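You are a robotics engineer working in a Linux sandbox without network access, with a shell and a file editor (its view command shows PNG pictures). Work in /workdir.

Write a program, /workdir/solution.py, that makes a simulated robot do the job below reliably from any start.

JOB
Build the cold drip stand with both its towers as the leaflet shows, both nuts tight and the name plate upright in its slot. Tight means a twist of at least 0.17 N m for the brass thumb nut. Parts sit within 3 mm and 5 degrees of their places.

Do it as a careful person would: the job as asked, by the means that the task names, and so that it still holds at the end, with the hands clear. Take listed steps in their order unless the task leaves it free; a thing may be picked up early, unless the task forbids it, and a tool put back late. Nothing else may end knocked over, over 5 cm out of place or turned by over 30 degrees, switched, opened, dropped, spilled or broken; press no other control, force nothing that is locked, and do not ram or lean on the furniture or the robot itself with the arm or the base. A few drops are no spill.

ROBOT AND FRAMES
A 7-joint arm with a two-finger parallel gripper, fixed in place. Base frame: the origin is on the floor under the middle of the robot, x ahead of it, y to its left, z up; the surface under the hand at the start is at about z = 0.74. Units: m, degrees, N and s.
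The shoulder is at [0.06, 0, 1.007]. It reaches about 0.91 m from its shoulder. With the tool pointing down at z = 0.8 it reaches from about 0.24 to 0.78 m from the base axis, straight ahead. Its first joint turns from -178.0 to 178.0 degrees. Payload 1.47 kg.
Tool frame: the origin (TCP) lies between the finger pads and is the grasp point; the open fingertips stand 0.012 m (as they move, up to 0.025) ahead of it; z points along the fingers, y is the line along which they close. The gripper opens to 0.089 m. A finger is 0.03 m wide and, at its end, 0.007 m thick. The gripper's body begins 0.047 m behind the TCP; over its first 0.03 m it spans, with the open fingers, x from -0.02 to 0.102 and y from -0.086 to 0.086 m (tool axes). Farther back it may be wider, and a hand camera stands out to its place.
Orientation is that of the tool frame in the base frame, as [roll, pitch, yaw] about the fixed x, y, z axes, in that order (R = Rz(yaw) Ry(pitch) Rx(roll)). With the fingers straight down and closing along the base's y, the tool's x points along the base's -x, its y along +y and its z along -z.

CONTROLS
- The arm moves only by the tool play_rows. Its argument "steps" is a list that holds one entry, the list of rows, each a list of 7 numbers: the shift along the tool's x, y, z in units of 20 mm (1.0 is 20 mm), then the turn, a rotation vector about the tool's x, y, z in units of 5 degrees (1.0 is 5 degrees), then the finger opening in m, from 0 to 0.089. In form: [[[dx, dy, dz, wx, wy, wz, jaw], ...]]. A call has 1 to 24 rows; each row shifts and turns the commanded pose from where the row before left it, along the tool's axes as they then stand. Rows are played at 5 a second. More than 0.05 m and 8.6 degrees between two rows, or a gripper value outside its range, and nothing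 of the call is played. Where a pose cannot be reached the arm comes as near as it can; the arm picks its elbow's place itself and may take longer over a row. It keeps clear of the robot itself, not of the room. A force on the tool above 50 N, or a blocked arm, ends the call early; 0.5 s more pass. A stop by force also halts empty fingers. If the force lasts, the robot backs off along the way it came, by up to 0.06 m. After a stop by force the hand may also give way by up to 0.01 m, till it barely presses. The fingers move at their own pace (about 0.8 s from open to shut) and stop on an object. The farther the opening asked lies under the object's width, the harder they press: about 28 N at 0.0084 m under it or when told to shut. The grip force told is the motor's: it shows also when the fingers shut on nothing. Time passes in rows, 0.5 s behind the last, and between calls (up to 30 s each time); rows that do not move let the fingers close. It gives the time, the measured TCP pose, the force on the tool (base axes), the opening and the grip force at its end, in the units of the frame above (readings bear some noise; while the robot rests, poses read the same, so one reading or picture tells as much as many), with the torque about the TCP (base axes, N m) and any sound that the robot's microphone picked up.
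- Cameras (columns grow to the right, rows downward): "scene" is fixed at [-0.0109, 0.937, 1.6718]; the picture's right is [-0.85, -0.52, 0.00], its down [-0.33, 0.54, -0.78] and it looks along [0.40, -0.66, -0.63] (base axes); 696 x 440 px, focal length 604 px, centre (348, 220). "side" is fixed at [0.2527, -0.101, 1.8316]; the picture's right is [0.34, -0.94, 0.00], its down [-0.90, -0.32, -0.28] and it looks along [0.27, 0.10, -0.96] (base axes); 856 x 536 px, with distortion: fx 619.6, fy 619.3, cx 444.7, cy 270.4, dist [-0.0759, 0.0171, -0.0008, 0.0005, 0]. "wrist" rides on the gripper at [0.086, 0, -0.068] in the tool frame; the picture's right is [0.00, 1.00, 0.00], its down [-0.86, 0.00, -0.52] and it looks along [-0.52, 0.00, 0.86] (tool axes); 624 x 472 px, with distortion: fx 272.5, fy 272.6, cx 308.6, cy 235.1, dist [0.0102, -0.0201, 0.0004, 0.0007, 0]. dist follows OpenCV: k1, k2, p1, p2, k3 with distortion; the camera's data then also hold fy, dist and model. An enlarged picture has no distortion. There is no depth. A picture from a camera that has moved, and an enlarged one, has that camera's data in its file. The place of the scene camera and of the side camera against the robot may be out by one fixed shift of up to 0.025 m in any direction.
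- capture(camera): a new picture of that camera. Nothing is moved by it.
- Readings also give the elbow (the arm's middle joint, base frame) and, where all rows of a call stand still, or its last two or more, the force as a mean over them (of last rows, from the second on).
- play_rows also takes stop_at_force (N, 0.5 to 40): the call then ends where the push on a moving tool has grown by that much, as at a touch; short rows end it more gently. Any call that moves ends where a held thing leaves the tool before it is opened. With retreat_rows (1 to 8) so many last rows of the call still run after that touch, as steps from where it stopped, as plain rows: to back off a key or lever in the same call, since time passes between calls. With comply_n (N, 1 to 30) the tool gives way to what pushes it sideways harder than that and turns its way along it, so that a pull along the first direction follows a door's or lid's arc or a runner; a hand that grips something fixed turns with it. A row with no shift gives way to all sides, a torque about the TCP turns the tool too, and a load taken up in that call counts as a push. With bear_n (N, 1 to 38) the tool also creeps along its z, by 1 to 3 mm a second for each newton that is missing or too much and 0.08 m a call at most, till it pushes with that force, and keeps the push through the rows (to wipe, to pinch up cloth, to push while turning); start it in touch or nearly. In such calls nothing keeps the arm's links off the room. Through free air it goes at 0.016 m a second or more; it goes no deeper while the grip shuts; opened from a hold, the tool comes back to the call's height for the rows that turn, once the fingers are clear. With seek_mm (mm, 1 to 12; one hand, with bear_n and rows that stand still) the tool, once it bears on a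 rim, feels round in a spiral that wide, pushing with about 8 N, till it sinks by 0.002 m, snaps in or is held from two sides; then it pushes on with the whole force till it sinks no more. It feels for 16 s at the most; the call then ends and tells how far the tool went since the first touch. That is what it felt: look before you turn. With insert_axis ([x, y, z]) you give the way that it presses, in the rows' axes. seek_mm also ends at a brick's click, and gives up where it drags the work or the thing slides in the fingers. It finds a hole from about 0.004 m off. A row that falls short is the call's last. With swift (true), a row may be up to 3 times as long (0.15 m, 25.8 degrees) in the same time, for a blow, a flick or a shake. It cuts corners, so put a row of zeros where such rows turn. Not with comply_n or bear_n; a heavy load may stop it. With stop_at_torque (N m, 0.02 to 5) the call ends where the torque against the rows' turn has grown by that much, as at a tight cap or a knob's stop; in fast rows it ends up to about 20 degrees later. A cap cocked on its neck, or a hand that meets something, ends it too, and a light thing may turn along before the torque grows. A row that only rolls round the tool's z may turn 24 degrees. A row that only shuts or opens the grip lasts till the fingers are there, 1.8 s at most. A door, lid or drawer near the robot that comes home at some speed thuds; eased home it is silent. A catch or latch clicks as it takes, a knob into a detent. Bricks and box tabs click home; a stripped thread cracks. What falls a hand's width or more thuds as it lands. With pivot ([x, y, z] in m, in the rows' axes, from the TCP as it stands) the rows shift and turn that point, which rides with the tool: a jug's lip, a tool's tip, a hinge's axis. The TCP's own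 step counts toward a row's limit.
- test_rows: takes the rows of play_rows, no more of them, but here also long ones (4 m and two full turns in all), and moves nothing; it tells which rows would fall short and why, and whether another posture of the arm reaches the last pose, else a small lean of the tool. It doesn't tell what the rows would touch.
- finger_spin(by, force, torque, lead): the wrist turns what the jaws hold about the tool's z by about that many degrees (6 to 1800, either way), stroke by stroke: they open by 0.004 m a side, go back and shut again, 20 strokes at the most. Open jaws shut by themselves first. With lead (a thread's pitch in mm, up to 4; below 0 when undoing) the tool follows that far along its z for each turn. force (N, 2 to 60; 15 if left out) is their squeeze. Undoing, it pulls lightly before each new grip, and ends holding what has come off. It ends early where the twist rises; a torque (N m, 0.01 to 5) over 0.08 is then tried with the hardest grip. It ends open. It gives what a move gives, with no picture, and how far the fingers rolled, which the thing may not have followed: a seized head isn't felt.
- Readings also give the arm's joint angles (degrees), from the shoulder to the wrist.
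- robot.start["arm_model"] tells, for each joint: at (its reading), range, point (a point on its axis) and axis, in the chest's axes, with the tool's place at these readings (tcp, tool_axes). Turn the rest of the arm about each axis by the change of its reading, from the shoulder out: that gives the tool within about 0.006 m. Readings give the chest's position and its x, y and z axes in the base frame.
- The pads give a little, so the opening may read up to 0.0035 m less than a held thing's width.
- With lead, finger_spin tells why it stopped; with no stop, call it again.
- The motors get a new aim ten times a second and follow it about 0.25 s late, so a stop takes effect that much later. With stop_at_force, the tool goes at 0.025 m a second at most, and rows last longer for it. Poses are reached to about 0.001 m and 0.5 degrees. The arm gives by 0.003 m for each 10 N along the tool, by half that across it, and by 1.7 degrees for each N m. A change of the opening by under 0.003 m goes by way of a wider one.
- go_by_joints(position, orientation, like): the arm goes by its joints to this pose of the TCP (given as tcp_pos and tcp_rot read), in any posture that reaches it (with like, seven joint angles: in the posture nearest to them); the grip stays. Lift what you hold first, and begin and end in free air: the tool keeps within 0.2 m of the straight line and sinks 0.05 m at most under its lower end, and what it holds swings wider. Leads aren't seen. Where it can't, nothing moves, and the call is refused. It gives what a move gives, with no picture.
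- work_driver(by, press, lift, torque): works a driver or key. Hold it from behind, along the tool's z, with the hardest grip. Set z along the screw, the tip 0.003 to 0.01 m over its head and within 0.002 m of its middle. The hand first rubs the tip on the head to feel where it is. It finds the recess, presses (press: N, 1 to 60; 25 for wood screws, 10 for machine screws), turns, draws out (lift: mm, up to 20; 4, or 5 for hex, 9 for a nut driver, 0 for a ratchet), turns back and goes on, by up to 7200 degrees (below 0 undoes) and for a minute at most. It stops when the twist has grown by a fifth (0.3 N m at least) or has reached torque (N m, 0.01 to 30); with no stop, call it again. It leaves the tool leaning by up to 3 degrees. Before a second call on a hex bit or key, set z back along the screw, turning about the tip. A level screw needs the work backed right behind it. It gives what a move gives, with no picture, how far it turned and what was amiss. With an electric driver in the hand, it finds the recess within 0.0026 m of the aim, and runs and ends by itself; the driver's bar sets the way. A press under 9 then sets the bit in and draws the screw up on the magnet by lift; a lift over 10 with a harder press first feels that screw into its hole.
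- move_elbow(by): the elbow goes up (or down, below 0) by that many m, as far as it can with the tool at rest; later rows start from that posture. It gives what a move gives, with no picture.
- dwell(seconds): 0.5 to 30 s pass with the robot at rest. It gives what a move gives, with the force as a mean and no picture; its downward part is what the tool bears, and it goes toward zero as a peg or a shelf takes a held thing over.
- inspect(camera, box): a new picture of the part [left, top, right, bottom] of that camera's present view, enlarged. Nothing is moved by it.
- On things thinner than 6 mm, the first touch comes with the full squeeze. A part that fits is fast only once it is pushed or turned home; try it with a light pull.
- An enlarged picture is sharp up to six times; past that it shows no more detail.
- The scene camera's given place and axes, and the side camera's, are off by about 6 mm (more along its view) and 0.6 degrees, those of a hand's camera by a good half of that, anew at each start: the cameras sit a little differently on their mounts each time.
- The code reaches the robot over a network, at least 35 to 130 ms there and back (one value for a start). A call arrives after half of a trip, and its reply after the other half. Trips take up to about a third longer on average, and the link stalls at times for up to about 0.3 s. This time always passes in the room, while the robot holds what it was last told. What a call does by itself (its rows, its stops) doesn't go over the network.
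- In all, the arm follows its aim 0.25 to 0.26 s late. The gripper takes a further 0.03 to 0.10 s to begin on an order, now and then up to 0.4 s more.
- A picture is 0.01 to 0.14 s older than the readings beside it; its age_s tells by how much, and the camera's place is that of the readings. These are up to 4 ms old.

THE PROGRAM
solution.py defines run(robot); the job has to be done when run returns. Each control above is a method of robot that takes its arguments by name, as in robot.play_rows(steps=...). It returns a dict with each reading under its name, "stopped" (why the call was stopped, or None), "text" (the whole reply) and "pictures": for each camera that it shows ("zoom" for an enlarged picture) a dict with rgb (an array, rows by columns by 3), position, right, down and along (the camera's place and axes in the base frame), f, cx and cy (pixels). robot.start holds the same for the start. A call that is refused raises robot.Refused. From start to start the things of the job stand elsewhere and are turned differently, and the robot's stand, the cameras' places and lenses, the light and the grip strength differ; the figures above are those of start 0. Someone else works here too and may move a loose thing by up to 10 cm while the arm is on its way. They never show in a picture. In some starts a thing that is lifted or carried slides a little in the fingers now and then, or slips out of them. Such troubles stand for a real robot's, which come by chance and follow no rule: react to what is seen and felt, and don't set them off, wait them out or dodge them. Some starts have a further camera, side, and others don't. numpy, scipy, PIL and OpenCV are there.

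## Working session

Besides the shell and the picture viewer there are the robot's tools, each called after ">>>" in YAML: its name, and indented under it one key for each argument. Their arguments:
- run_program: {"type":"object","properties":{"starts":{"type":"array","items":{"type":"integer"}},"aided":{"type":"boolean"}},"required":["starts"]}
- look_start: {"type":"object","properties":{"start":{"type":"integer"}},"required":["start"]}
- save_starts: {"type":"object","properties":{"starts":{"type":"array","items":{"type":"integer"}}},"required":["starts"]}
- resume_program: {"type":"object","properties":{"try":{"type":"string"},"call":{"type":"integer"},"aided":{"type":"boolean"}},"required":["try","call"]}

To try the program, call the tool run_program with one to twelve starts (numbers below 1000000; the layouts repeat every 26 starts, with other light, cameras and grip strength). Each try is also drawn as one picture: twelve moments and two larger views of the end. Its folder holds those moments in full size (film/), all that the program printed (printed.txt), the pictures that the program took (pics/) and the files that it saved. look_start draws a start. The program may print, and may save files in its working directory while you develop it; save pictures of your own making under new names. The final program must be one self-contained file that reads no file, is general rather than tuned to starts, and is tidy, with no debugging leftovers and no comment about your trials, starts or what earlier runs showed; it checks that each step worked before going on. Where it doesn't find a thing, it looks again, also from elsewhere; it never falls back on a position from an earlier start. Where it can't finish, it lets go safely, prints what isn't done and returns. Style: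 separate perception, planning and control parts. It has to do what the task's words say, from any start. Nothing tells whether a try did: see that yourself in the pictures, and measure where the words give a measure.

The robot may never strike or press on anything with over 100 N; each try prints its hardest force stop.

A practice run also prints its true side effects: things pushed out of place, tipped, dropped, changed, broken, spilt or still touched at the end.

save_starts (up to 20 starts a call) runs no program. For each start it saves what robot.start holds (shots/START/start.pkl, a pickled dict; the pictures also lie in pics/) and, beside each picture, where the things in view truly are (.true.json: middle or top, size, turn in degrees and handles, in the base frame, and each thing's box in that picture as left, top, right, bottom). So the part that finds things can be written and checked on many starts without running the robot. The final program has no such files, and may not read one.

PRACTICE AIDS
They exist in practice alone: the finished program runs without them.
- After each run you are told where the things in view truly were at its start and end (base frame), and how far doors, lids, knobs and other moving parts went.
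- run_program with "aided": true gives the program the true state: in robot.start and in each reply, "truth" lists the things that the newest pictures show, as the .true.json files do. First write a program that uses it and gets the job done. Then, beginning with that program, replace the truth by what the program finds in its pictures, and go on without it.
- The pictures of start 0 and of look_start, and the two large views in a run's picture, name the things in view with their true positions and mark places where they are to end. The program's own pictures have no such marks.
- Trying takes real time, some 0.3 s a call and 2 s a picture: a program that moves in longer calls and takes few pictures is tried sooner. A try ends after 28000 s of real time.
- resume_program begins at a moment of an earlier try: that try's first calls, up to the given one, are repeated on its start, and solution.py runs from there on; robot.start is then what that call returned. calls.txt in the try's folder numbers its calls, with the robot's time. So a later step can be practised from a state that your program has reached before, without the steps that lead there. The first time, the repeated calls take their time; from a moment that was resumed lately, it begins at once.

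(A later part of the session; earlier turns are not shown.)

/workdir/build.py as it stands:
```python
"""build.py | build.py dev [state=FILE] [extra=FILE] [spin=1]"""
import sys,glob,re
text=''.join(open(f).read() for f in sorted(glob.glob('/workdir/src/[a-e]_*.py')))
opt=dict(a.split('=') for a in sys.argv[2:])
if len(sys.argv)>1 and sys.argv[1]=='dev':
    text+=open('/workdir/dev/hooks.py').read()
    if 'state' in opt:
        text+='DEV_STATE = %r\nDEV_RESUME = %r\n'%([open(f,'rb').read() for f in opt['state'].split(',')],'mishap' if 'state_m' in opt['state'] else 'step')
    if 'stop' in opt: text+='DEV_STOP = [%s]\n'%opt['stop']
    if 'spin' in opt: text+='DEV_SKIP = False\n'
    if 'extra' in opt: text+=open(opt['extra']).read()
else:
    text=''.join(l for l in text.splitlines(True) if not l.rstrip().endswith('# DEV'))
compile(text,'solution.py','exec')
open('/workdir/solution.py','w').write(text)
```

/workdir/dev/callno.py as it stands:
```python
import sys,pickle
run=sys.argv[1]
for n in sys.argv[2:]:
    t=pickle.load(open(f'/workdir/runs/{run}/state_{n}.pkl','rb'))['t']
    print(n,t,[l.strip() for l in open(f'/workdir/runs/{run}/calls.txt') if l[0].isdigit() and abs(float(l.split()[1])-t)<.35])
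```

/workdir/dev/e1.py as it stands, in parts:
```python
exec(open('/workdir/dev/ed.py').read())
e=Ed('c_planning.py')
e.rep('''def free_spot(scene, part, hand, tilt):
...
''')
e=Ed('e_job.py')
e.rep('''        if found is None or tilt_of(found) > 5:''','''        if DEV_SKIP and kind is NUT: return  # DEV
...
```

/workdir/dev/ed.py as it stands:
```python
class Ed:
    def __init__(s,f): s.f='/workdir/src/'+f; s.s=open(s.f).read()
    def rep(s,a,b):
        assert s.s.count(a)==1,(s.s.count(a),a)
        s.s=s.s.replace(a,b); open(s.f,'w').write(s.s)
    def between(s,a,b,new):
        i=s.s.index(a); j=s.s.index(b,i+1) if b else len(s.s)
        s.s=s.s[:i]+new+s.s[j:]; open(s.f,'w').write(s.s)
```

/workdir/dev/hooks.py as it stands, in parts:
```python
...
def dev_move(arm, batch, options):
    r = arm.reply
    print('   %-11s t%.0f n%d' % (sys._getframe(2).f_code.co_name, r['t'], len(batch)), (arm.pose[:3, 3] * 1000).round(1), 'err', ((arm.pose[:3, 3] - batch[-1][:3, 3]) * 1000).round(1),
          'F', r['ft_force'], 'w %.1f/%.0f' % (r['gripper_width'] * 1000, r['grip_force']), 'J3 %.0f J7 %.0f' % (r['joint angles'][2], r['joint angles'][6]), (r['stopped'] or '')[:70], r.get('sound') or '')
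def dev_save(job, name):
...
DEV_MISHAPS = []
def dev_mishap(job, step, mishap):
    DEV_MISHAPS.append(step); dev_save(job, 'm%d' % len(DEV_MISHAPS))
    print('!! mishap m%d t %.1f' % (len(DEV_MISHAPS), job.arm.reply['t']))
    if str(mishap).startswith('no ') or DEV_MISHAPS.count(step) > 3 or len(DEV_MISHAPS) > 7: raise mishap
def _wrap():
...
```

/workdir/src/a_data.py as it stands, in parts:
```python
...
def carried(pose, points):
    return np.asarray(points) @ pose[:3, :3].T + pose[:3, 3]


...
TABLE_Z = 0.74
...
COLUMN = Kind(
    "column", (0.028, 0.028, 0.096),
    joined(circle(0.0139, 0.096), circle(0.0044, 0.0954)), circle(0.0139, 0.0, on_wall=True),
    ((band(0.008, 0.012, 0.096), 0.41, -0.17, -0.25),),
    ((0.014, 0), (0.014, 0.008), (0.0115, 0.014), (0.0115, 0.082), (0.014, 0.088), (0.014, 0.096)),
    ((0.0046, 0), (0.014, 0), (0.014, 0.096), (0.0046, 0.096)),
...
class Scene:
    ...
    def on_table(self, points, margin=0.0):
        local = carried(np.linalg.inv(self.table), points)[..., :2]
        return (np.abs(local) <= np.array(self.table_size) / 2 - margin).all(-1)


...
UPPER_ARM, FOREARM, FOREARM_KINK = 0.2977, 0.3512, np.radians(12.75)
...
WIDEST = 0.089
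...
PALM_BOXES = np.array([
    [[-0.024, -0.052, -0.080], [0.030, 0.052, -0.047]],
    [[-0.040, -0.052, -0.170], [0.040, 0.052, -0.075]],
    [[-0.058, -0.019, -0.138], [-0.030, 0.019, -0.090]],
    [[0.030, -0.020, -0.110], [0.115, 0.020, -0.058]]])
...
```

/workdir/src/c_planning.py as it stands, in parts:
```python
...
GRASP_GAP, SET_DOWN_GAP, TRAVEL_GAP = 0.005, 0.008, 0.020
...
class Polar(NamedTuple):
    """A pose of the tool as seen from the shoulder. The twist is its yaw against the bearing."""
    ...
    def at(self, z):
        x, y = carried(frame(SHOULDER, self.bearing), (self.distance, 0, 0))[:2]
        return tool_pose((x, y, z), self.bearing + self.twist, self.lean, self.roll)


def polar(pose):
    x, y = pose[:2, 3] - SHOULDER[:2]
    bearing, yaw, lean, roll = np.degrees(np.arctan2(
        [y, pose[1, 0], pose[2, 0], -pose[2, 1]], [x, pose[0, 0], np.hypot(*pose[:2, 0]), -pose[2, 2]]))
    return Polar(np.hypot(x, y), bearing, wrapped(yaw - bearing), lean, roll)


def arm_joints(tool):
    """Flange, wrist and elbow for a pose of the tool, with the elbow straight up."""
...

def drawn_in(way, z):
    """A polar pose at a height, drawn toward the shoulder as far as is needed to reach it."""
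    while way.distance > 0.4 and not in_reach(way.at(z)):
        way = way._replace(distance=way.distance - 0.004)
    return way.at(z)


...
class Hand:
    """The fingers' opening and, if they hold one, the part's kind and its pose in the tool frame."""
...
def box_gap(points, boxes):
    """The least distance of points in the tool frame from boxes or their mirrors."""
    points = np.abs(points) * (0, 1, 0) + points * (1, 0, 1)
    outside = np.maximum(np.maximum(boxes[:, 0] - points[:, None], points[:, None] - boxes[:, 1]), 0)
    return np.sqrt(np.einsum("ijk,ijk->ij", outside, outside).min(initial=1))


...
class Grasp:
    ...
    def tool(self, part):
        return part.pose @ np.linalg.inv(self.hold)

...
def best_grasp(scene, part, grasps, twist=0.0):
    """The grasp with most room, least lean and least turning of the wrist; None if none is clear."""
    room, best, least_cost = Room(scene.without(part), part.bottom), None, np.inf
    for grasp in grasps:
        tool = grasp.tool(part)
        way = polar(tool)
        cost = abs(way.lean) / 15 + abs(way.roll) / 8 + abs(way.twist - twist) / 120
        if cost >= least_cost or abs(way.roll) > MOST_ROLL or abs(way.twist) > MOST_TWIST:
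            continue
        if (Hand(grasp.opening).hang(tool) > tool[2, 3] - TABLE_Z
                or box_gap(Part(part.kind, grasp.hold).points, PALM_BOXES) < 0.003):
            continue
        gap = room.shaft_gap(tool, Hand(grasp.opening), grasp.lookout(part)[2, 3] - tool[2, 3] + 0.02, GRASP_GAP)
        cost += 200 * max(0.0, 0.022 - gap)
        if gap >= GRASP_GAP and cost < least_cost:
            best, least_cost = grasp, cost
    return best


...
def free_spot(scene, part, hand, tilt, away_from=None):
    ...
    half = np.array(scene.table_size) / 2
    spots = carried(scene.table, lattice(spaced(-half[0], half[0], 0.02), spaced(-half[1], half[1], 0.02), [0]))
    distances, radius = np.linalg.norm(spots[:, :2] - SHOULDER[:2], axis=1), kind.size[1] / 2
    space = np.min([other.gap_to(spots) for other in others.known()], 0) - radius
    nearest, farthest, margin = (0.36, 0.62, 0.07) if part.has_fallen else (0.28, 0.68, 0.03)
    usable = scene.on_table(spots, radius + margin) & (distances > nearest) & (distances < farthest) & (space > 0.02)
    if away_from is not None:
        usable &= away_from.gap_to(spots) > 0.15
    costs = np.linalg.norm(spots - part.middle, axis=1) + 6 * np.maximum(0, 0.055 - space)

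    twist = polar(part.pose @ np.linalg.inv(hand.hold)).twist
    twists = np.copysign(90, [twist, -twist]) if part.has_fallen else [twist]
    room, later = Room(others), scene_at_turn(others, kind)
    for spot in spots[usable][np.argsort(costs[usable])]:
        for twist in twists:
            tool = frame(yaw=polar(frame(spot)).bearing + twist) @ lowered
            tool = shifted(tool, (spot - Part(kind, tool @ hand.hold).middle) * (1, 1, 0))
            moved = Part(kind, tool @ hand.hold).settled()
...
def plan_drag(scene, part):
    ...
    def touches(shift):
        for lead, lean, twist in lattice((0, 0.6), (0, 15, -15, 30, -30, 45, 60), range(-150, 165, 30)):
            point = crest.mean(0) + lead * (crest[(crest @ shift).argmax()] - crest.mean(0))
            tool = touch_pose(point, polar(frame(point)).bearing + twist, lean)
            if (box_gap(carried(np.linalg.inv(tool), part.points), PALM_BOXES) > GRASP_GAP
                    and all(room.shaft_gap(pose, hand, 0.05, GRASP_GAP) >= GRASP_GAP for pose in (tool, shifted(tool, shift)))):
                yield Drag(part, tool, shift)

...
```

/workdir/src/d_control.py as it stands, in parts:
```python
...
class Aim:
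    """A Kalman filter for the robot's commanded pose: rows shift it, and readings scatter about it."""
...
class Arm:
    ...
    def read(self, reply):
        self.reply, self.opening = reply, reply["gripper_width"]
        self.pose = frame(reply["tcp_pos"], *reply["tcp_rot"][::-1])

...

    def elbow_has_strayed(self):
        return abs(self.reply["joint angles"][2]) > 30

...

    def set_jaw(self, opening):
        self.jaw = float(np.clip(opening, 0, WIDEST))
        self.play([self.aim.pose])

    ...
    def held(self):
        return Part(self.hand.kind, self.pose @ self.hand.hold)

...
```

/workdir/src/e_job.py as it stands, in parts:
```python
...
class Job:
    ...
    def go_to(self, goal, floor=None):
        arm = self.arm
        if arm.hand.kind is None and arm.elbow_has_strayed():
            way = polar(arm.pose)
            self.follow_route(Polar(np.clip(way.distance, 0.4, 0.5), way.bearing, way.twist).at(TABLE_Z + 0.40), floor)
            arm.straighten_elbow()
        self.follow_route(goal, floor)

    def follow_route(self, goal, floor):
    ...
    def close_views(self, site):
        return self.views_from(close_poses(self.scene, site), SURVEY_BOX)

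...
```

```bash
cd /workdir; cat > /tmp/e5.py <<'E'
exec(open('/workdir/dev/ed.py').read())
e=Ed('d_control.py')
e.between('    def elbow_has_strayed(self):','    def set_jaw','''    def has_strayed(self):
        """Whether the wrist has flipped over, or the elbow has swung aside while nothing is held."""
        _, _, swing, _, roll, bend, _ = self.reply["joint angles"]
        return bend < 0 or abs(roll) > 110 or (self.hand.kind is None and abs(swing) > 30)

    def straighten(self):
        """Takes up the usual posture, with the tool where it is."""
        joints, way = self.reply["joint angles"], polar(self.pose)
        with suppress(self.robot.Refused):
            self.read(self.robot.go_by_joints(position=self.reply["tcp_pos"], orientation=self.reply["tcp_rot"],
                                              like=[way.bearing, joints[1], 0, joints[3], 0, 90, -way.twist]))
            print('    straighten', joints, self.reply['joint angles'], self.reply['t'])  # DEV
            self.aim = Aim(self.pose)

''')
e=Ed('e_job.py')
e.between('        if arm.hand.kind is None and arm.elbow_has_strayed():','        self.follow_route(goal, floor)','''        if arm.has_strayed():
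            way = polar(arm.pose)
            with suppress(Mishap if arm.hand.kind is None else ()):
                self.follow_route(Polar(np.clip(way.distance, 0.4, 0.5), way.bearing, way.twist).at(TABLE_Z + 0.40), floor)
            if arm.pose[2, 3] > TABLE_Z + 0.34:
                arm.straighten()
''')
s=open('/workdir/dev/hooks.py').read()
s=s.replace("'J3 %.0f J7 %.0f' % (r['joint angles'][2], r['joint angles'][6])","'J3 %.0f J5 %.0f J6 %.0f J7 %.0f' % (r['joint angles'][2], *r['joint angles'][4:])")
open('/workdir/dev/hooks.py','w').write(s)
E
python3 /tmp/e5.py; cat > dev/x12.py <<'E'
def run(robot):
    job = Job(robot); arm = job.arm; arm.aim = Aim(arm.pose); arm.jaw = WIDEST; arm.hand = Hand(WIDEST)
    print('joints', arm.reply['joint angles'])
    job.scene.loose = [p for p in job.scene.loose if not (p.kind is COLUMN and p.pose[0, 3] < .4)]
    for _ in range(2):
        try: job.close_views((.274, -.342, .75))
        except Mishap as m: print('MISHAP', m)
    print('joints', arm.reply['joint angles']); print('=' * 2100)
E
python3 build.py dev state=runs/034_start9/state_up.pkl extra=dev/x12.py && echo built; awk '$2>175 && $2<197' runs/034_start9/calls.txt | tr '\n' ';'
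```

```text
built
80 175.6 s play_rows;81 180.9 s play_rows;82 181.9 s play_rows;83 183.8 s play_rows;84 188.0 s play_rows;85 188.1 s inspect;86 191.4 s play_rows;87 191.4 s inspect;88 193.6 s play_rows;89 194.3 s play_rows;90 195.1 s play_rows;91 196.4 s play_rows;
```

>>> resume_program:
  try: "034_start9"
  call: 87
  aided: true

```text
start 9: the program ran to its end; ended at 223 s after 16 calls; force stops 0; side effects: none; picture: runs/035_start9/film.png
truly, at the start (base frame, m): amber carafe middle [0.726, -0.13, 0.777], turned 49.0 degrees; wooden column middle [0.762, -0.26, 0.788], turned 33.0 degrees; clear brew glass middle [0.574, 0.08, 0.774], turned 65.0 degrees; steel filter basket middle [0.66, 0.123, 0.762], turned 151.0 degrees; white spreader disc middle [0.581, -0.386, 0.748], turned -115.0 degrees; black drip valve middle [0.855, 0.024, 0.754], turned 165.0 degrees; blue water tank middle [0.868, -0.244, 0.769], turned -162.0 degrees; wooden tank lid middle [0.629, -0.154, 0.752], turned 49.0 degrees; amber carafe middle [0.291, -0.687, 0.777], turned 137.0 degrees; wooden column middle [0.285, -0.329, 0.788], turned -35.0 degrees; clear brew glass middle [0.217, -0.477, 0.774], turned 169.0 degrees; steel filter basket middle [0.644, -0.315, 0.762], turned -59.0 degrees; white spreader disc middle [0.39, -0.575, 0.748], turned 110.0 degrees; black drip valve middle [0.164, -0.362, 0.754], turned 0.0 degrees; blue water tank middle [0.342, -0.487, 0.769], turned 144.0 degrees; wooden tank lid middle [0.487, -0.456, 0.752], turned 37.0 degrees
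truly, at the end (base frame, m): amber carafe middle [0.726, -0.13, 0.777], turned 49.0 degrees; wooden column middle [0.762, -0.26, 0.788], turned 33.0 degrees; clear brew glass middle [0.574, 0.08, 0.774], turned 65.0 degrees; steel filter basket middle [0.66, 0.123, 0.762], turned 151.0 degrees; white spreader disc middle [0.581, -0.386, 0.748], turned -115.0 degrees; black drip valve middle [0.855, 0.024, 0.754], turned 165.0 degrees; blue water tank middle [0.868, -0.244, 0.769], turned -162.0 degrees; wooden tank lid middle [0.629, -0.154, 0.752], turned 49.0 degrees; amber carafe middle [0.291, -0.687, 0.777], turned 137.0 degrees; wooden column middle [0.273, -0.324, 0.753], turned -34.0 degrees; clear brew glass middle [0.217, -0.477, 0.774], turned 169.0 degrees; steel filter basket middle [0.644, -0.315, 0.762], turned -59.0 degrees; white spreader disc middle [0.39, -0.575, 0.748], turned 110.0 degrees; black drip valve middle [0.164, -0.362, 0.754], turned 0.0 degrees; blue water tank middle [0.342, -0.487, 0.769], turned 144.0 degrees; wooden tank lid middle [0.487, -0.456, 0.752], turned 37.0 degrees
rr [-0.8 -1.2 -0.5] F [0.1, 0.8, 0.1] w 88.8/0 J3 6 J5 1 J6 58 J7 89  
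   shot 3
   travel      t219 n13 [ 272.8 -342.8  940.2] err [-1.2 -0.8  0.2] F [0.9, 0.2, -0.9] w 88.8/0 J3 -4 J5 -1 J6 58 J7 0  
   shot 4
   travel      t223 n13 [ 274.5 -342.5  938.8] err [ 0.5 -0.5 -1.2] F [0.2, -0.3, 0.5] w 88.8/0 J3 -8 J5 -2 J6 57 J7 -89  
   shot 5
joints [-49.5, -10.7, -8.2, 133.2, -1.7, 57.4, -88.6]
========================================================================================================================================================================================================================================================================================================================================================================================================================================================================================================================================================================================================================================================================================================================================================================================================================================================================================================================================================================================================================================================================================================================================================================================================================================================================================================================================================================================================================================================================================================================================================================================================================================================================================================================================================================================================================================================================================================================================================================================================================================================================================================================================================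============================
```

```bash
cd /workdir; sed 's/err \[[^]]*\] F \[[^]]*\]//' runs/035_start9/printed.txt | cut -c1-150 | head -8
```

```text
joints [-94.9, 23.6, 49.2, 99.8, 160.5, -65.6, -161.9]
   set_jaw     t192 n1 [ 273.9 -341.9  939.8]  w 88.8/0 J3 49 J5 160 J6 -66 J7 -162  
   travel      t194 n9 [ 274.2 -337.9 1123.8]  w 88.8/0 J3 38 J5 168 J6 -95 J7 -170  
    straighten [-82.3, 20.4, 37.7, 68.8, 167.6, -94.6, -169.5] [-56.5, -14.1, -0.9, 105.9, -0.3, 88.3, 0.3] 200.3
   travel      t203 n13 [ 273.5 -341.   939.4]  w 88.8/0 J3 5 J5 1 J6 57 J7 89  
   shot 0
   travel      t207 n13 [ 275.7 -342.5  939.9]  w 88.8/0 J3 -4 J5 -1 J6 58 J7 1  
   shot 1
```

```bash
cd /workdir; cat > /tmp/e6.py <<'E'
exec(open('/workdir/dev/ed.py').read())
e=Ed('c_planning.py')
e.rep('''def drawn_in(way, z):''','''def is_awkward(tool):
    """Whether the tool points so nearly along the forearm that elbow and wrist may swing round."""
    _, wrist, elbow = arm_joints(tool)
    return tool[:3, 2] @ (wrist - elbow) > FOREARM * np.cos(np.radians(30))


def drawn_in(way, z):''')
e.rep('''        cost += 200 * max(0.0, 0.022 - gap)
''','''        cost += 200 * max(0.0, 0.022 - gap) + 2 * is_awkward(tool)
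''')
e.rep('''            if (box_gap(carried(np.linalg.inv(tool), part.points), PALM_BOXES) > GRASP_GAP
''','''            if (not is_awkward(tool) and box_gap(carried(np.linalg.inv(tool), part.points), PALM_BOXES) > GRASP_GAP
''')
e.rep('''    costs = np.linalg.norm(spots - part.middle, axis=1) + 6 * np.maximum(0, 0.055 - space)
''','''    costs = (np.linalg.norm(spots - part.middle, axis=1) + 6 * np.maximum(0, 0.055 - space)
             + 0.1 * ~scene.on_table(spots, radius + 2 * margin))
''')
E
python3 /tmp/e6.py; cat dev/p41.py | head -30; (timeout 500 python3 dev/p41.py new | tail -30 | cut -c1-160) 
```

```text
exec(open('/workdir/dev/lib.py').read())
if sys.argv[1]=='old': STRUT_ASIDE=0.0
lay={}
for run in sorted(os.listdir('/workdir/runs')):
    if run[:3]>='015' and run[:3] not in('016','018','019','020','023') and os.path.exists(f'/workdir/runs/{run}/state_0.pkl'):
        try: sc=state(run,'0')
        except Exception: continue
        if len(sc.loose)==20: lay.setdefault(int(run[9:])%26,run)
def do(sc,mv):
    sc.loose.remove(mv.part); sc.loose.append(Part(mv.part.kind,mv.release@mv.grasp.hold).settled())
out=[]
for n,run in sorted(lay.items()):
    sc=state(run,'0'); pre=acc=0; bad=''; tool=Polar(.4,0).at(1.1)
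    for p in list(sc.loose):
        mv=plan_move(sc,p) if must_make_way(sc,p) else None
        if mv: do(sc,mv); pre+=1
    for kind,seat in sc.left_to_do():
        sp=sc.seat_pose(kind,seat)
        for _ in range(8):
            parts=sorted((p for p in sc.loose if p.kind is kind),key=lambda p:apart(p.pose,sp))
            g=next(((p,g) for p in parts if (g:=best_grasp(sc,p,building_grasps(p),polar(tool).twist))),None)
            if g: break
            mv=next(filter(None,(plan_access(sc,p) for p in parts)),None)
            if not mv: break
            do(sc,mv); acc+=1
        if not g: bad=kind.name; break
        p,g=g; h=Hand(g.opening)
        if route(Room(sc),tool,g.lookout(p),h,travel_floor(sc,h)) is None: bad+=' route1'
        sc.loose.remove(p); h=g.taken(p,g.tool(p)); tool=placement(sc,raised(sp,kind.entry-kind.seat+.022),h,polar(g.tool(p)).twist)
        if route(Room(sc),g.lookout(p),tool,h,travel_floor(sc,h)) is None: bad+=' route2'
new 0:0+2 1:1+2 2:0+4 3:1+2 4:0+1 5:1+5 6:1+1 7:0+4 8:0+5 9:0+4 10:1+1 11:1+3 12:0+1 13:0+4 14:0+1 15:1+5 16:1+1 17:0+5 18:0+3 19:0+3 20:0+4 21:0+1 22:0+3 23:0+
```

```bash
cd /workdir; timeout 500 python3 dev/p41.py new; time timeout 400 python3 dev/p43.py $(tail -1 /tmp/mc0.txt) | sed 's/np.float[0-9]*//g' > /tmp/mc3.txt; head -1 /tmp/mc3.txt; python3 dev/callno.py 031_start52 m2;  python3 dev/callno.py 031_start54 m2; python3 dev/callno.py 031_start63 m4 m3; python3 dev/callno.py 031_start53 m9; grep -h "^!!\|^Looking" runs/031_start5[24]/printed.txt runs/031_start63/printed.txt | paste - - | cut -c1-90 | grep slipped
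```

```text
new 0:0+2 1:1+2 2:0+4 3:1+2 4:0+1 5:1+5 6:1+1 7:0+4 8:0+5 9:0+4 10:1+1 11:1+3 12:0+1 13:0+4 14:0+1 15:1+5 16:1+1 17:0+5 18:0+3 19:0+3 20:0+4 21:0+1 22:0+3 23:0+2 24:0+4 25:0+0
Counter({'Drag': 32, 'Move': 25, None: 18, 'Move-other': 4}) max s 13
m2 327.5 ['193 327.5 s play_rows']
m2 323.2 ['181 323.2 s play_rows']
m4 568.1 ['287 568.1 s play_rows']
m3 462.8 ['233 462.8 s play_rows']
m9 2190.2 ['997 2190.2 s play_rows', '998 2190.2 s inspect']
Looking again: the column slipped out of the fingers.	!! mishap m1 t 182.3
Looking again: the thumb nut slipped out of the fingers.	!! mishap m2 t 327.5
Looking again: the column slipped out of the fingers.	!! mishap m1 t 205.9
Looking again: the column slipped out of the fingers.	!! mishap m2 t 323.2
Looking again: the name plate slipped out of the fingers.	!! mishap m1 t 94.2
Looking again: the name plate slipped out of the fingers.	!! mishap m2 t 273.6
Looking again: the column slipped out of the fingers.	!! mishap m3 t 462.8
Looking again: the column slipped out of the fingers.	!! mishap m4 t 568.1
real	2m28.854s
user	4m46.955s
sys	0m0.103s
```

```bash
cd /workdir; python3 - <<'E'
s=open('/workdir/dev/hooks.py').read()
s=s.replace("if str(mishap).startswith('no ') or DEV_MISHAPS.count(step) > 3 or len(DEV_MISHAPS) > 7: raise mishap","if (str(mishap).startswith('no ') or 'reached' in str(mishap)) and DEV_MISHAPS.count(step) > 2: raise mishap")
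open('/workdir/dev/hooks.py','w').write(s)
E
python3 build.py dev state=runs/031_start52/state_m2.pkl,runs/031_start54/state_m2.pkl,runs/031_start63/state_m4.pkl,runs/031_start53/state_m9.pkl stop=2 && echo built; cp -r src src_v6
```

```text
built
```

>>> resume_program:
  try: "031_start52"
  call: 193
  aided: true

```text
start 52: the program ran to its end; ended at 488 s after 82 calls; force stops 0; side effects: none; picture: runs/036_start52/film.png
truly, at the start (base frame, m): amber carafe middle [0.526, 0.248, 0.777], turned 93.0 degrees; wooden column middle [0.36, 0.401, 0.788], turned -54.0 degrees; clear brew glass middle [0.472, 0.342, 0.774], turned -94.0 degrees; steel filter basket middle [0.646, 0.209, 0.762], turned 23.0 degrees; white spreader disc middle [0.67, 0.356, 0.748], turned 82.0 degrees; black drip valve middle [0.49, 0.459, 0.754], turned -98.0 degrees; blue water tank middle [0.286, 0.305, 0.769], turned -129.0 degrees; wooden tank lid middle [0.677, 0.451, 0.752], turned 40.0 degrees; amber carafe middle [0.72, -0.319, 0.777], turned -60.0 degrees; wooden column middle [0.614, 0.102, 0.788], turned 71.0 degrees; clear brew glass middle [0.522, -0.198, 0.774], turned -138.0 degrees; steel filter basket middle [0.369, -0.404, 0.762], turned -166.0 degrees; white spreader disc middle [0.535, -0.293, 0.748], turned -97.0 degrees; black drip valve middle [0.413, -0.2, 0.754], turned -94.0 degrees; blue water tank middle [0.575, -0.436, 0.769], turned -118.0 degrees; wooden tank lid middle [0.403, -0.294, 0.752], turned -18.0 degrees
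truly, at the end (base frame, m): amber carafe middle [0.517, 0.062, 0.801], turned -106.0 degrees; wooden column middle [0.517, -0.088, 0.812], turned -93.0 degrees; clear brew glass middle [0.472, 0.342, 0.774], turned -94.0 degrees; steel filter basket middle [0.646, 0.209, 0.762], turned 23.0 degrees; white spreader disc middle [0.67, 0.356, 0.748], turned 82.0 degrees; black drip valve middle [0.49, 0.459, 0.754], turned -98.0 degrees; blue water tank middle [0.286, 0.305, 0.769], turned -129.0 degrees; wooden tank lid middle [0.677, 0.451, 0.752], turned 40.0 degrees; amber carafe middle [0.517, -0.023, 0.801], turned 60.0 degrees; wooden column middle [0.517, 0.128, 0.812], turned 22.0 degrees; clear brew glass middle [0.522, -0.198, 0.774], turned -138.0 degrees; steel filter basket middle [0.369, -0.404, 0.762], turned -166.0 degrees; white spreader disc middle [0.535, -0.293, 0.748], turned -97.0 degrees; black drip valve middle [0.413, -0.2, 0.754], turned -94.0 degrees; blue water tank middle [0.575, -0.436, 0.769], turned -118.0 degrees; wooden tank lid middle [0.403, -0.294, 0.752], turned -18.0 degrees
        t485 n12 [517.5 -89.9 981.9] err [-0.2 -2.  -0.7] F [0.0, -0.3, -0.2] w 48.1/0 J3 -28 J5 -0 J6 65 J7 79  
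   travel      t488 n13 [ 386.2   14.1 1121.9] err [-3.6  2.1  1.9] F [-0.2, 0.0, 0.6] w 48.1/0 J3 -21 J5 -10 J6 92 J7 12  
Not done: brew glass, brew glass, filter basket, filter basket, spreader disc, spreader disc, drip valve, drip valve, water tank, water tank, tank lid, tank lid
====================================================================================================================================================================================================================================================================================================================================================================================================================================================================================================================================================================================================================================================================================================================================================================================================================================================================================================================================================================================================================================================================================================================================================================================================================================================================================================================================================================================================================================================================================================================================================================================================================================================================================================================================================================================================================================================================================================================================================================================================================================================================================================================================================================================
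```

>>> resume_program:
  try: "031_start54"
  call: 181
  aided: true

```text
start 54: the program ran to its end; ended at 1717 s after 553 calls; force stops 0; side effects: none; picture: runs/037_start54/film.png
truly, at the start (base frame, m): amber carafe middle [0.159, 0.426, 0.777], turned 153.0 degrees; wooden column middle [0.353, 0.772, 0.788], turned 90.0 degrees; clear brew glass middle [0.276, 0.824, 0.774], turned -16.0 degrees; steel filter basket middle [0.108, 0.538, 0.762], turned 20.0 degrees; white spreader disc middle [0.019, 0.634, 0.748], turned -92.0 degrees; black drip valve middle [0.231, 0.569, 0.754], turned -1.0 degrees; blue water tank middle [0.101, 0.703, 0.769], turned 100.0 degrees; wooden tank lid middle [0.376, 0.59, 0.752], turned -123.0 degrees; amber carafe middle [0.61, 0.335, 0.777], turned 0.0 degrees; wooden column middle [0.456, 0.181, 0.788], turned -55.0 degrees; clear brew glass middle [0.376, 0.255, 0.774], turned -146.0 degrees; steel filter basket middle [0.74, 0.04, 0.762], turned -21.0 degrees; white spreader disc middle [0.508, 0.005, 0.748], turned -74.0 degrees; black drip valve middle [0.631, 0.105, 0.754], turned 20.0 degrees; blue water tank middle [0.48, 0.101, 0.769], turned -141.0 degrees; wooden tank lid middle [0.783, 0.288, 0.752], turned 34.0 degrees
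truly, at the end (base frame, m): amber carafe middle [0.359, 0.445, 0.801], turned 133.0 degrees; wooden column middle [0.264, 0.819, 0.753], turned 59.0 degrees; clear brew glass middle [-0.088, 0.653, 0.774], turned 12.0 degrees; steel filter basket middle [0.108, 0.538, 0.762], turned 20.0 degrees; white spreader disc middle [0.019, 0.634, 0.748], turned -92.0 degrees; black drip valve middle [0.231, 0.569, 0.754], turned -1.0 degrees; blue water tank middle [0.101, 0.703, 0.769], turned 100.0 degrees; wooden tank lid middle [0.193, 0.649, 0.752], turned -107.0 degrees; amber carafe middle [0.418, 0.384, 0.801], turned -160.0 degrees; wooden column middle [0.313, 0.491, 0.812], turned -23.0 degrees; clear brew glass middle [0.376, 0.255, 0.774], turned -146.0 degrees; steel filter basket middle [0.74, 0.04, 0.762], turned -21.0 degrees; white spreader disc middle [0.508, 0.005, 0.748], turned -74.0 degrees; black drip valve middle [0.631, 0.105, 0.754], turned 20.0 degrees; blue water tank middle [0.48, 0.101, 0.769], turned -141.0 degrees; wooden tank lid middle [0.783, 0.288, 0.752], turned 34.0 degrees
7] err [ 0.9 -2.3 -1.2] F [-0.3, 0.4, -0.1] w 88.3/0 J3 29 J5 -25 J6 98 J7 -85  
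   travel      t1717 n22 [ 268.3  258.4 1121.5] err [0.8 1.8 1.5] F [0.5, -0.1, -0.1] w 88.3/0 J3 12 J5 6 J6 90 J7 -6  
Not done: column, shelf, thumb nut, thumb nut, brew glass, brew glass, filter basket, filter basket, spreader disc, spreader disc, drip valve, drip valve, water tank, water tank, tank lid, tank lid
==================================================================================================================================================================================================================================================================================================================================================================================================================================================================================================================================================================================================================================================================================================================================================================================================================================================================================================================================================================================================================================================================================================================================================================================================================================================================================================================================================================================================================================================================================================================================================================================================================================================================================================================================================================================================================================================================================================================================================================================================================================================================================================================================================================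==================
```

>>> resume_program:
  try: "031_start63"
  call: 287
  aided: true

```text
start 63: the program ran to its end; ended at 748 s after 100 calls; force stops 0; side effects: none; picture: runs/038_start63/film.png
truly, at the start (base frame, m): amber carafe middle [0.641, 0.383, 0.777], turned 10.0 degrees; wooden column middle [0.368, 0.205, 0.788], turned -32.0 degrees; clear brew glass middle [0.608, 0.549, 0.774], turned 12.0 degrees; steel filter basket middle [0.411, 0.394, 0.762], turned 6.0 degrees; white spreader disc middle [0.423, 0.292, 0.748], turned 6.0 degrees; black drip valve middle [0.304, 0.545, 0.754], turned -153.0 degrees; blue water tank middle [0.611, 0.256, 0.769], turned -159.0 degrees; wooden tank lid middle [0.466, 0.5, 0.752], turned -70.0 degrees; amber carafe middle [0.648, -0.351, 0.777], turned 145.0 degrees; wooden column middle [0.653, 0.088, 0.788], turned -164.0 degrees; clear brew glass middle [0.782, -0.217, 0.774], turned -66.0 degrees; steel filter basket middle [0.551, -0.138, 0.762], turned -133.0 degrees; white spreader disc middle [0.262, -0.096, 0.748], turned 54.0 degrees; black drip valve middle [0.392, -0.104, 0.754], turned 120.0 degrees; blue water tank middle [0.464, -0.251, 0.769], turned 79.0 degrees; wooden tank lid middle [0.329, -0.262, 0.752], turned -41.0 degrees
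truly, at the end (base frame, m): amber carafe middle [0.517, 0.112, 0.801], turned 170.0 degrees; wooden column middle [0.517, 0.178, 0.812], turned -66.0 degrees; clear brew glass middle [0.608, 0.549, 0.774], turned 12.0 degrees; steel filter basket middle [0.411, 0.394, 0.762], turned 6.0 degrees; white spreader disc middle [0.423, 0.292, 0.748], turned 6.0 degrees; black drip valve middle [0.304, 0.545, 0.754], turned -153.0 degrees; blue water tank middle [0.614, 0.275, 0.769], turned -157.0 degrees; wooden tank lid middle [0.466, 0.5, 0.752], turned -70.0 degrees; amber carafe middle [0.518, 0.027, 0.801], turned 6.0 degrees; wooden column middle [0.516, -0.038, 0.812], turned 23.0 degrees; clear brew glass middle [0.782, -0.217, 0.774], turned -66.0 degrees; steel filter basket middle [0.551, -0.138, 0.762], turned -133.0 degrees; white spreader disc middle [0.262, -0.096, 0.748], turned 54.0 degrees; black drip valve middle [0.392, -0.104, 0.754], turned 120.0 degrees; blue water tank middle [0.464, -0.251, 0.769], turned 79.0 degrees; wooden tank lid middle [0.329, -0.262, 0.752], turned -41.0 degrees
 [516.9  70.  960.8] err [-1.2 -0.6  0.3] F [-0.7, 0.4, 0.7] w 82.3/0 J3 0 J5 0 J6 62 J7 99  
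   travel      t748 n14 [ 385.1   60.2 1118.9] err [ 0.8 -0.7 -1.1] F [0.2, -0.6, -0.2] w 82.3/0 J3 -6 J5 -3 J6 90 J7 3  
Not done: thumb nut, thumb nut, brew glass, brew glass, filter basket, filter basket, spreader disc, spreader disc, drip valve, drip valve, water tank, water tank, tank lid, tank lid
===============================================================================================================================================================================================================================================================================================================================================================================================================================================================================================================================================================================================================================================================================================================================================================================================================================================================================================================================================================================================================================================================================================================================================================================================================================================================================================================================================================================================================================================================================================================================================================================================================================================================================================================================================================================================================================================================================================================================================================================================================================================================================================================================================================================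=====
```

```bash
cd /workdir; cp solution_v4.py solution.py; for r in 036_start52 038_start63 037_start54; do echo == $r; grep "^  drag\|^  move\|^Looking\|^Stopped\|^== step" runs/$r/printed.txt | cut -c1-135 | head -26; done
```

```text
== 036_start52
== step 6 thumb nut t 390.5 cpu 12
== step 7 thumb nut t 417.5 cpu 13
  drag thumb nut [588.  54. 748.] tilt 0 [  0.53   5.23 120.61  45.    -0.  ] by [30.  0.  0.]
== step 8 brew glass t 480.7 cpu 27
Stopped: test over.
== 038_start63
== step 4 column t 650.2 cpu 14
  move column [587.  89. 754.] tilt 90 [  0.54   0.26 -80.2   14.41 -16.53] -> [  0.57  -0.29 -86.01  15.    -0.  ]
  move column [629.  85. 754.] tilt 90 [  0.57  -0.95 -85.58 -28.    -0.  ] -> [  0.57   5.59 -91.89  62.    -0.  ]
== step 5 shelf t 722.0 cpu 14
== step 6 thumb nut t 740.2 cpu 15
Stopped: test over.
== 037_start54
  move brew glass [276. 825. 740.] tilt 0 [ 0.85 75.23 15.1  44.   -0.  ] -> [  0.66 102.67  15.22  44.    -0.  ]
== step 4 column t 451.2 cpu 32
  drag column [345. 842. 754.] tilt 90 [  0.85  70.62 -30.45  60.    -0.  ] by [-42.43 -42.43   0.  ]
  drag column [339. 836. 754.] tilt 90 [  0.85  70.67 -30.46  60.    -0.  ] by [-42.43 -42.43   0.  ]
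  drag column [335. 830. 754.] tilt 90 [  0.84  70.71 -30.46  60.    -0.  ] by [-42.43 -42.43   0.  ]
  drag column [332. 825. 754.] tilt 90 [  0.86  72.23 -30.45  60.    -0.  ] by [-30.   0.   0.]
  drag column [324. 830. 754.] tilt 90 [  0.84  71.4  -30.46  60.    -0.  ] by [-42.43 -42.43   0.  ]
  drag column [318. 824. 754.] tilt 90 [  0.85  73.09 -30.45  60.    -0.  ] by [-30.   0.   0.]
  drag column [309. 829. 754.] tilt 90 [  0.85  73.75 -30.45  60.    -0.  ] by [-21.21 -21.21   0.  ]
  drag column [304. 823. 754.] tilt 90 [  0.85  73.98 -30.46  60.    -0.  ] by [-60.   0.   0.]
Looking again: the column can't be reached.
== step 4 column t 866.9 cpu 93
  drag column [258. 828. 754.] tilt 90 [ 0.84 76.1  30.46 60.   -0.  ] by [-21.21 -21.21   0.  ]
  drag column [273. 835. 754.] tilt 90 [  0.85  76.16 -30.46  60.    -0.  ] by [ -0. -60.   0.]
  drag column [280. 835. 754.] tilt 90 [  0.85  75.66 -30.45  60.    -0.  ] by [ -0. -90.   0.]
  drag column [287. 837. 754.] tilt 90 [  0.86  75.27 -30.45  60.    -0.  ] by [ -0. -90.   0.]
  drag column [287. 837. 754.] tilt 90 [  0.86  75.29 -30.45  60.    -0.  ] by [ -0. -90.   0.]
  drag column [289. 830. 754.] tilt 90 [ 0.85 76.06 30.45 60.   -0.  ] by [-63.64 -63.64   0.  ]
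  drag column [289. 831. 754.] tilt 90 [ 0.85 76.06 30.45 60.   -0.  ] by [-63.64 -63.64   0.  ]
  drag column [289. 831. 754.] tilt 90 [ 0.85 76.05 30.45 60.   -0.  ] by [-63.64 -63.64   0.  ]
Looking again: the column can't be reached.
== step 4 column t 1293.4 cpu 177
  drag column [285. 830. 754.] tilt 90 [ 0.85 76.24 30.45 60.   -0.  ] by [-63.64 -63.64   0.  ]
Looking again: the arm didn't get where it was going (stopped in row 20: the arm was blocked; the commanded pose is now the measured on
== step 4 column t 1399.2 cpu 196
  drag column [285. 830. 754.] tilt 90 [ 0.85 76.23 30.45 60.   -0.  ] by [-63.64 -63.64   0.  ]
```

```bash
cd /workdir; grep -B6 -A4 -m1 "didn't get where" runs/037_start54/printed.txt | cut -c1-200; echo; grep -A7 -m2 "^  drag" runs/037_start54/printed.txt | cut -c1-160 | tail -8;  grep "^Looking\|^Stopped" runs/037_start54/printed.txt | cut -c1-100; grep -c "blocked" runs/0*/printed.txt | grep -v ":0"
```

```text
    lying column [284.7 829.6 754. ] 0.86/90 [285. 830. 754.]
stock 16 missing []
== step 4 column t 1293.4 cpu 177
  drag column [285. 830. 754.] tilt 90 [ 0.85 76.24 30.45 60.   -0.  ] by [-63.64 -63.64   0.  ]
   set_jaw     t1302 n1 [240.3 663.8 939.6] err [ 0.5  0.2 -0.2] F [1.5, -0.6, -0.5] w 0.0/22 J3 27 J5 -22 J6 86 J7 -82  
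   travel      t1307 n20 [263.2 829.4 814.8] err [0.3 0.7 1.7] F [0.4, -0.2, 0.8] w 0.0/23 J3 49 J5 7 J6 15 J7 -69 stopped in row 20: the arm was blocked; the commanded pose is now the  
Looking again: the arm didn't get where it was going (stopped in row 20: the arm was blocked; the commanded pose is now the measured one).
!! mishap m3 t 1306.6
   set_jaw     t1308 n1 [263.4 829.4 815.1] err [0.2 0.  0.3] F [-0.5, -1.1, 0.5] w 11.9/0 J3 49 J5 7 J6 15 J7 -69  
   rise        t1310 n12 [263.3 829.4 865.3] err [-0.   0.   0.3] F [-0.3, 0.6, -0.8] w 11.9/0 J3 47 J5 8 J6 16 J7 -65  
   set_jaw     t1312 n1 [263.3 829.4 865.1] err [-0.  0. -0.] F [0.7, 0.2, -0.1] w 88.4/0 J3 47 J5 8 J6 16 J7 -65  

  drag column [339. 836. 754.] tilt 90 [  0.85  70.67 -30.46  60.    -0.  ] by [-42.43 -42.43   0.  ]
   set_jaw     t501 n1 [269.9 653.2 940.7] err [0.2 0.1 0.5] F [-0.9, -0.3, -0.2] w 0.1/23 J3 23 J5 -18 J6 85 J7 -83  
   travel      t507 n24 [322.9 763.4 885. ] err [ 0.6 -0.8  0.9] F [1.1, 0.7, -0.7] w 0.1/22 J3 -1 J5 1 J6 8 J7 0  
   travel      t510 n12 [340.9 801.5 813.4] err [0.  0.7 0.3] F [1.5, -0.5, 0.5] w 0.1/22 J3 -57 J5 12 J6 14 J7 59  
   feel_toward t512 n5 [340.8 801.4 788.4] err [-0.1  0.6  2.3] F [0.2, -0.8, 0.4] w 0.1/23 J3 -58 J5 12 J6 14 J7 61 stopped in row 5: the force on the tool cha
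   wipe        t517 n23 [300.1 759.3 765.1] err [  1.7   0.3 -23.3] F [1.8, 1.1, 4.3] w 0.1/23 J3 -59 J5 14 J6 3 J7 64  
   rise        t518 n2 [298.3 758.4 765.7] err [-1.8 -0.9 -4.3] F [0.0, 0.0, -0.8] w 0.1/23 J3 -59 J5 14 J6 4 J7 63  
   set_jaw     t519 n1 [298.1 758.3 765.5] err [-0.8 -0.4 -1.6] F [0.0, 0.0, 0.6] w 88.6/0 J3 -59 J5 14 J6 4 J7 63  
Looking again: the column can't be reached.
Looking again: the column can't be reached.
Looking again: the arm didn't get where it was going (stopped in row 20: the arm was blocked; the co
Looking again: the column can't be reached.
Stopped: the column can't be reached.
runs/025_start18/printed.txt:2
runs/037_start54/printed.txt:5
```

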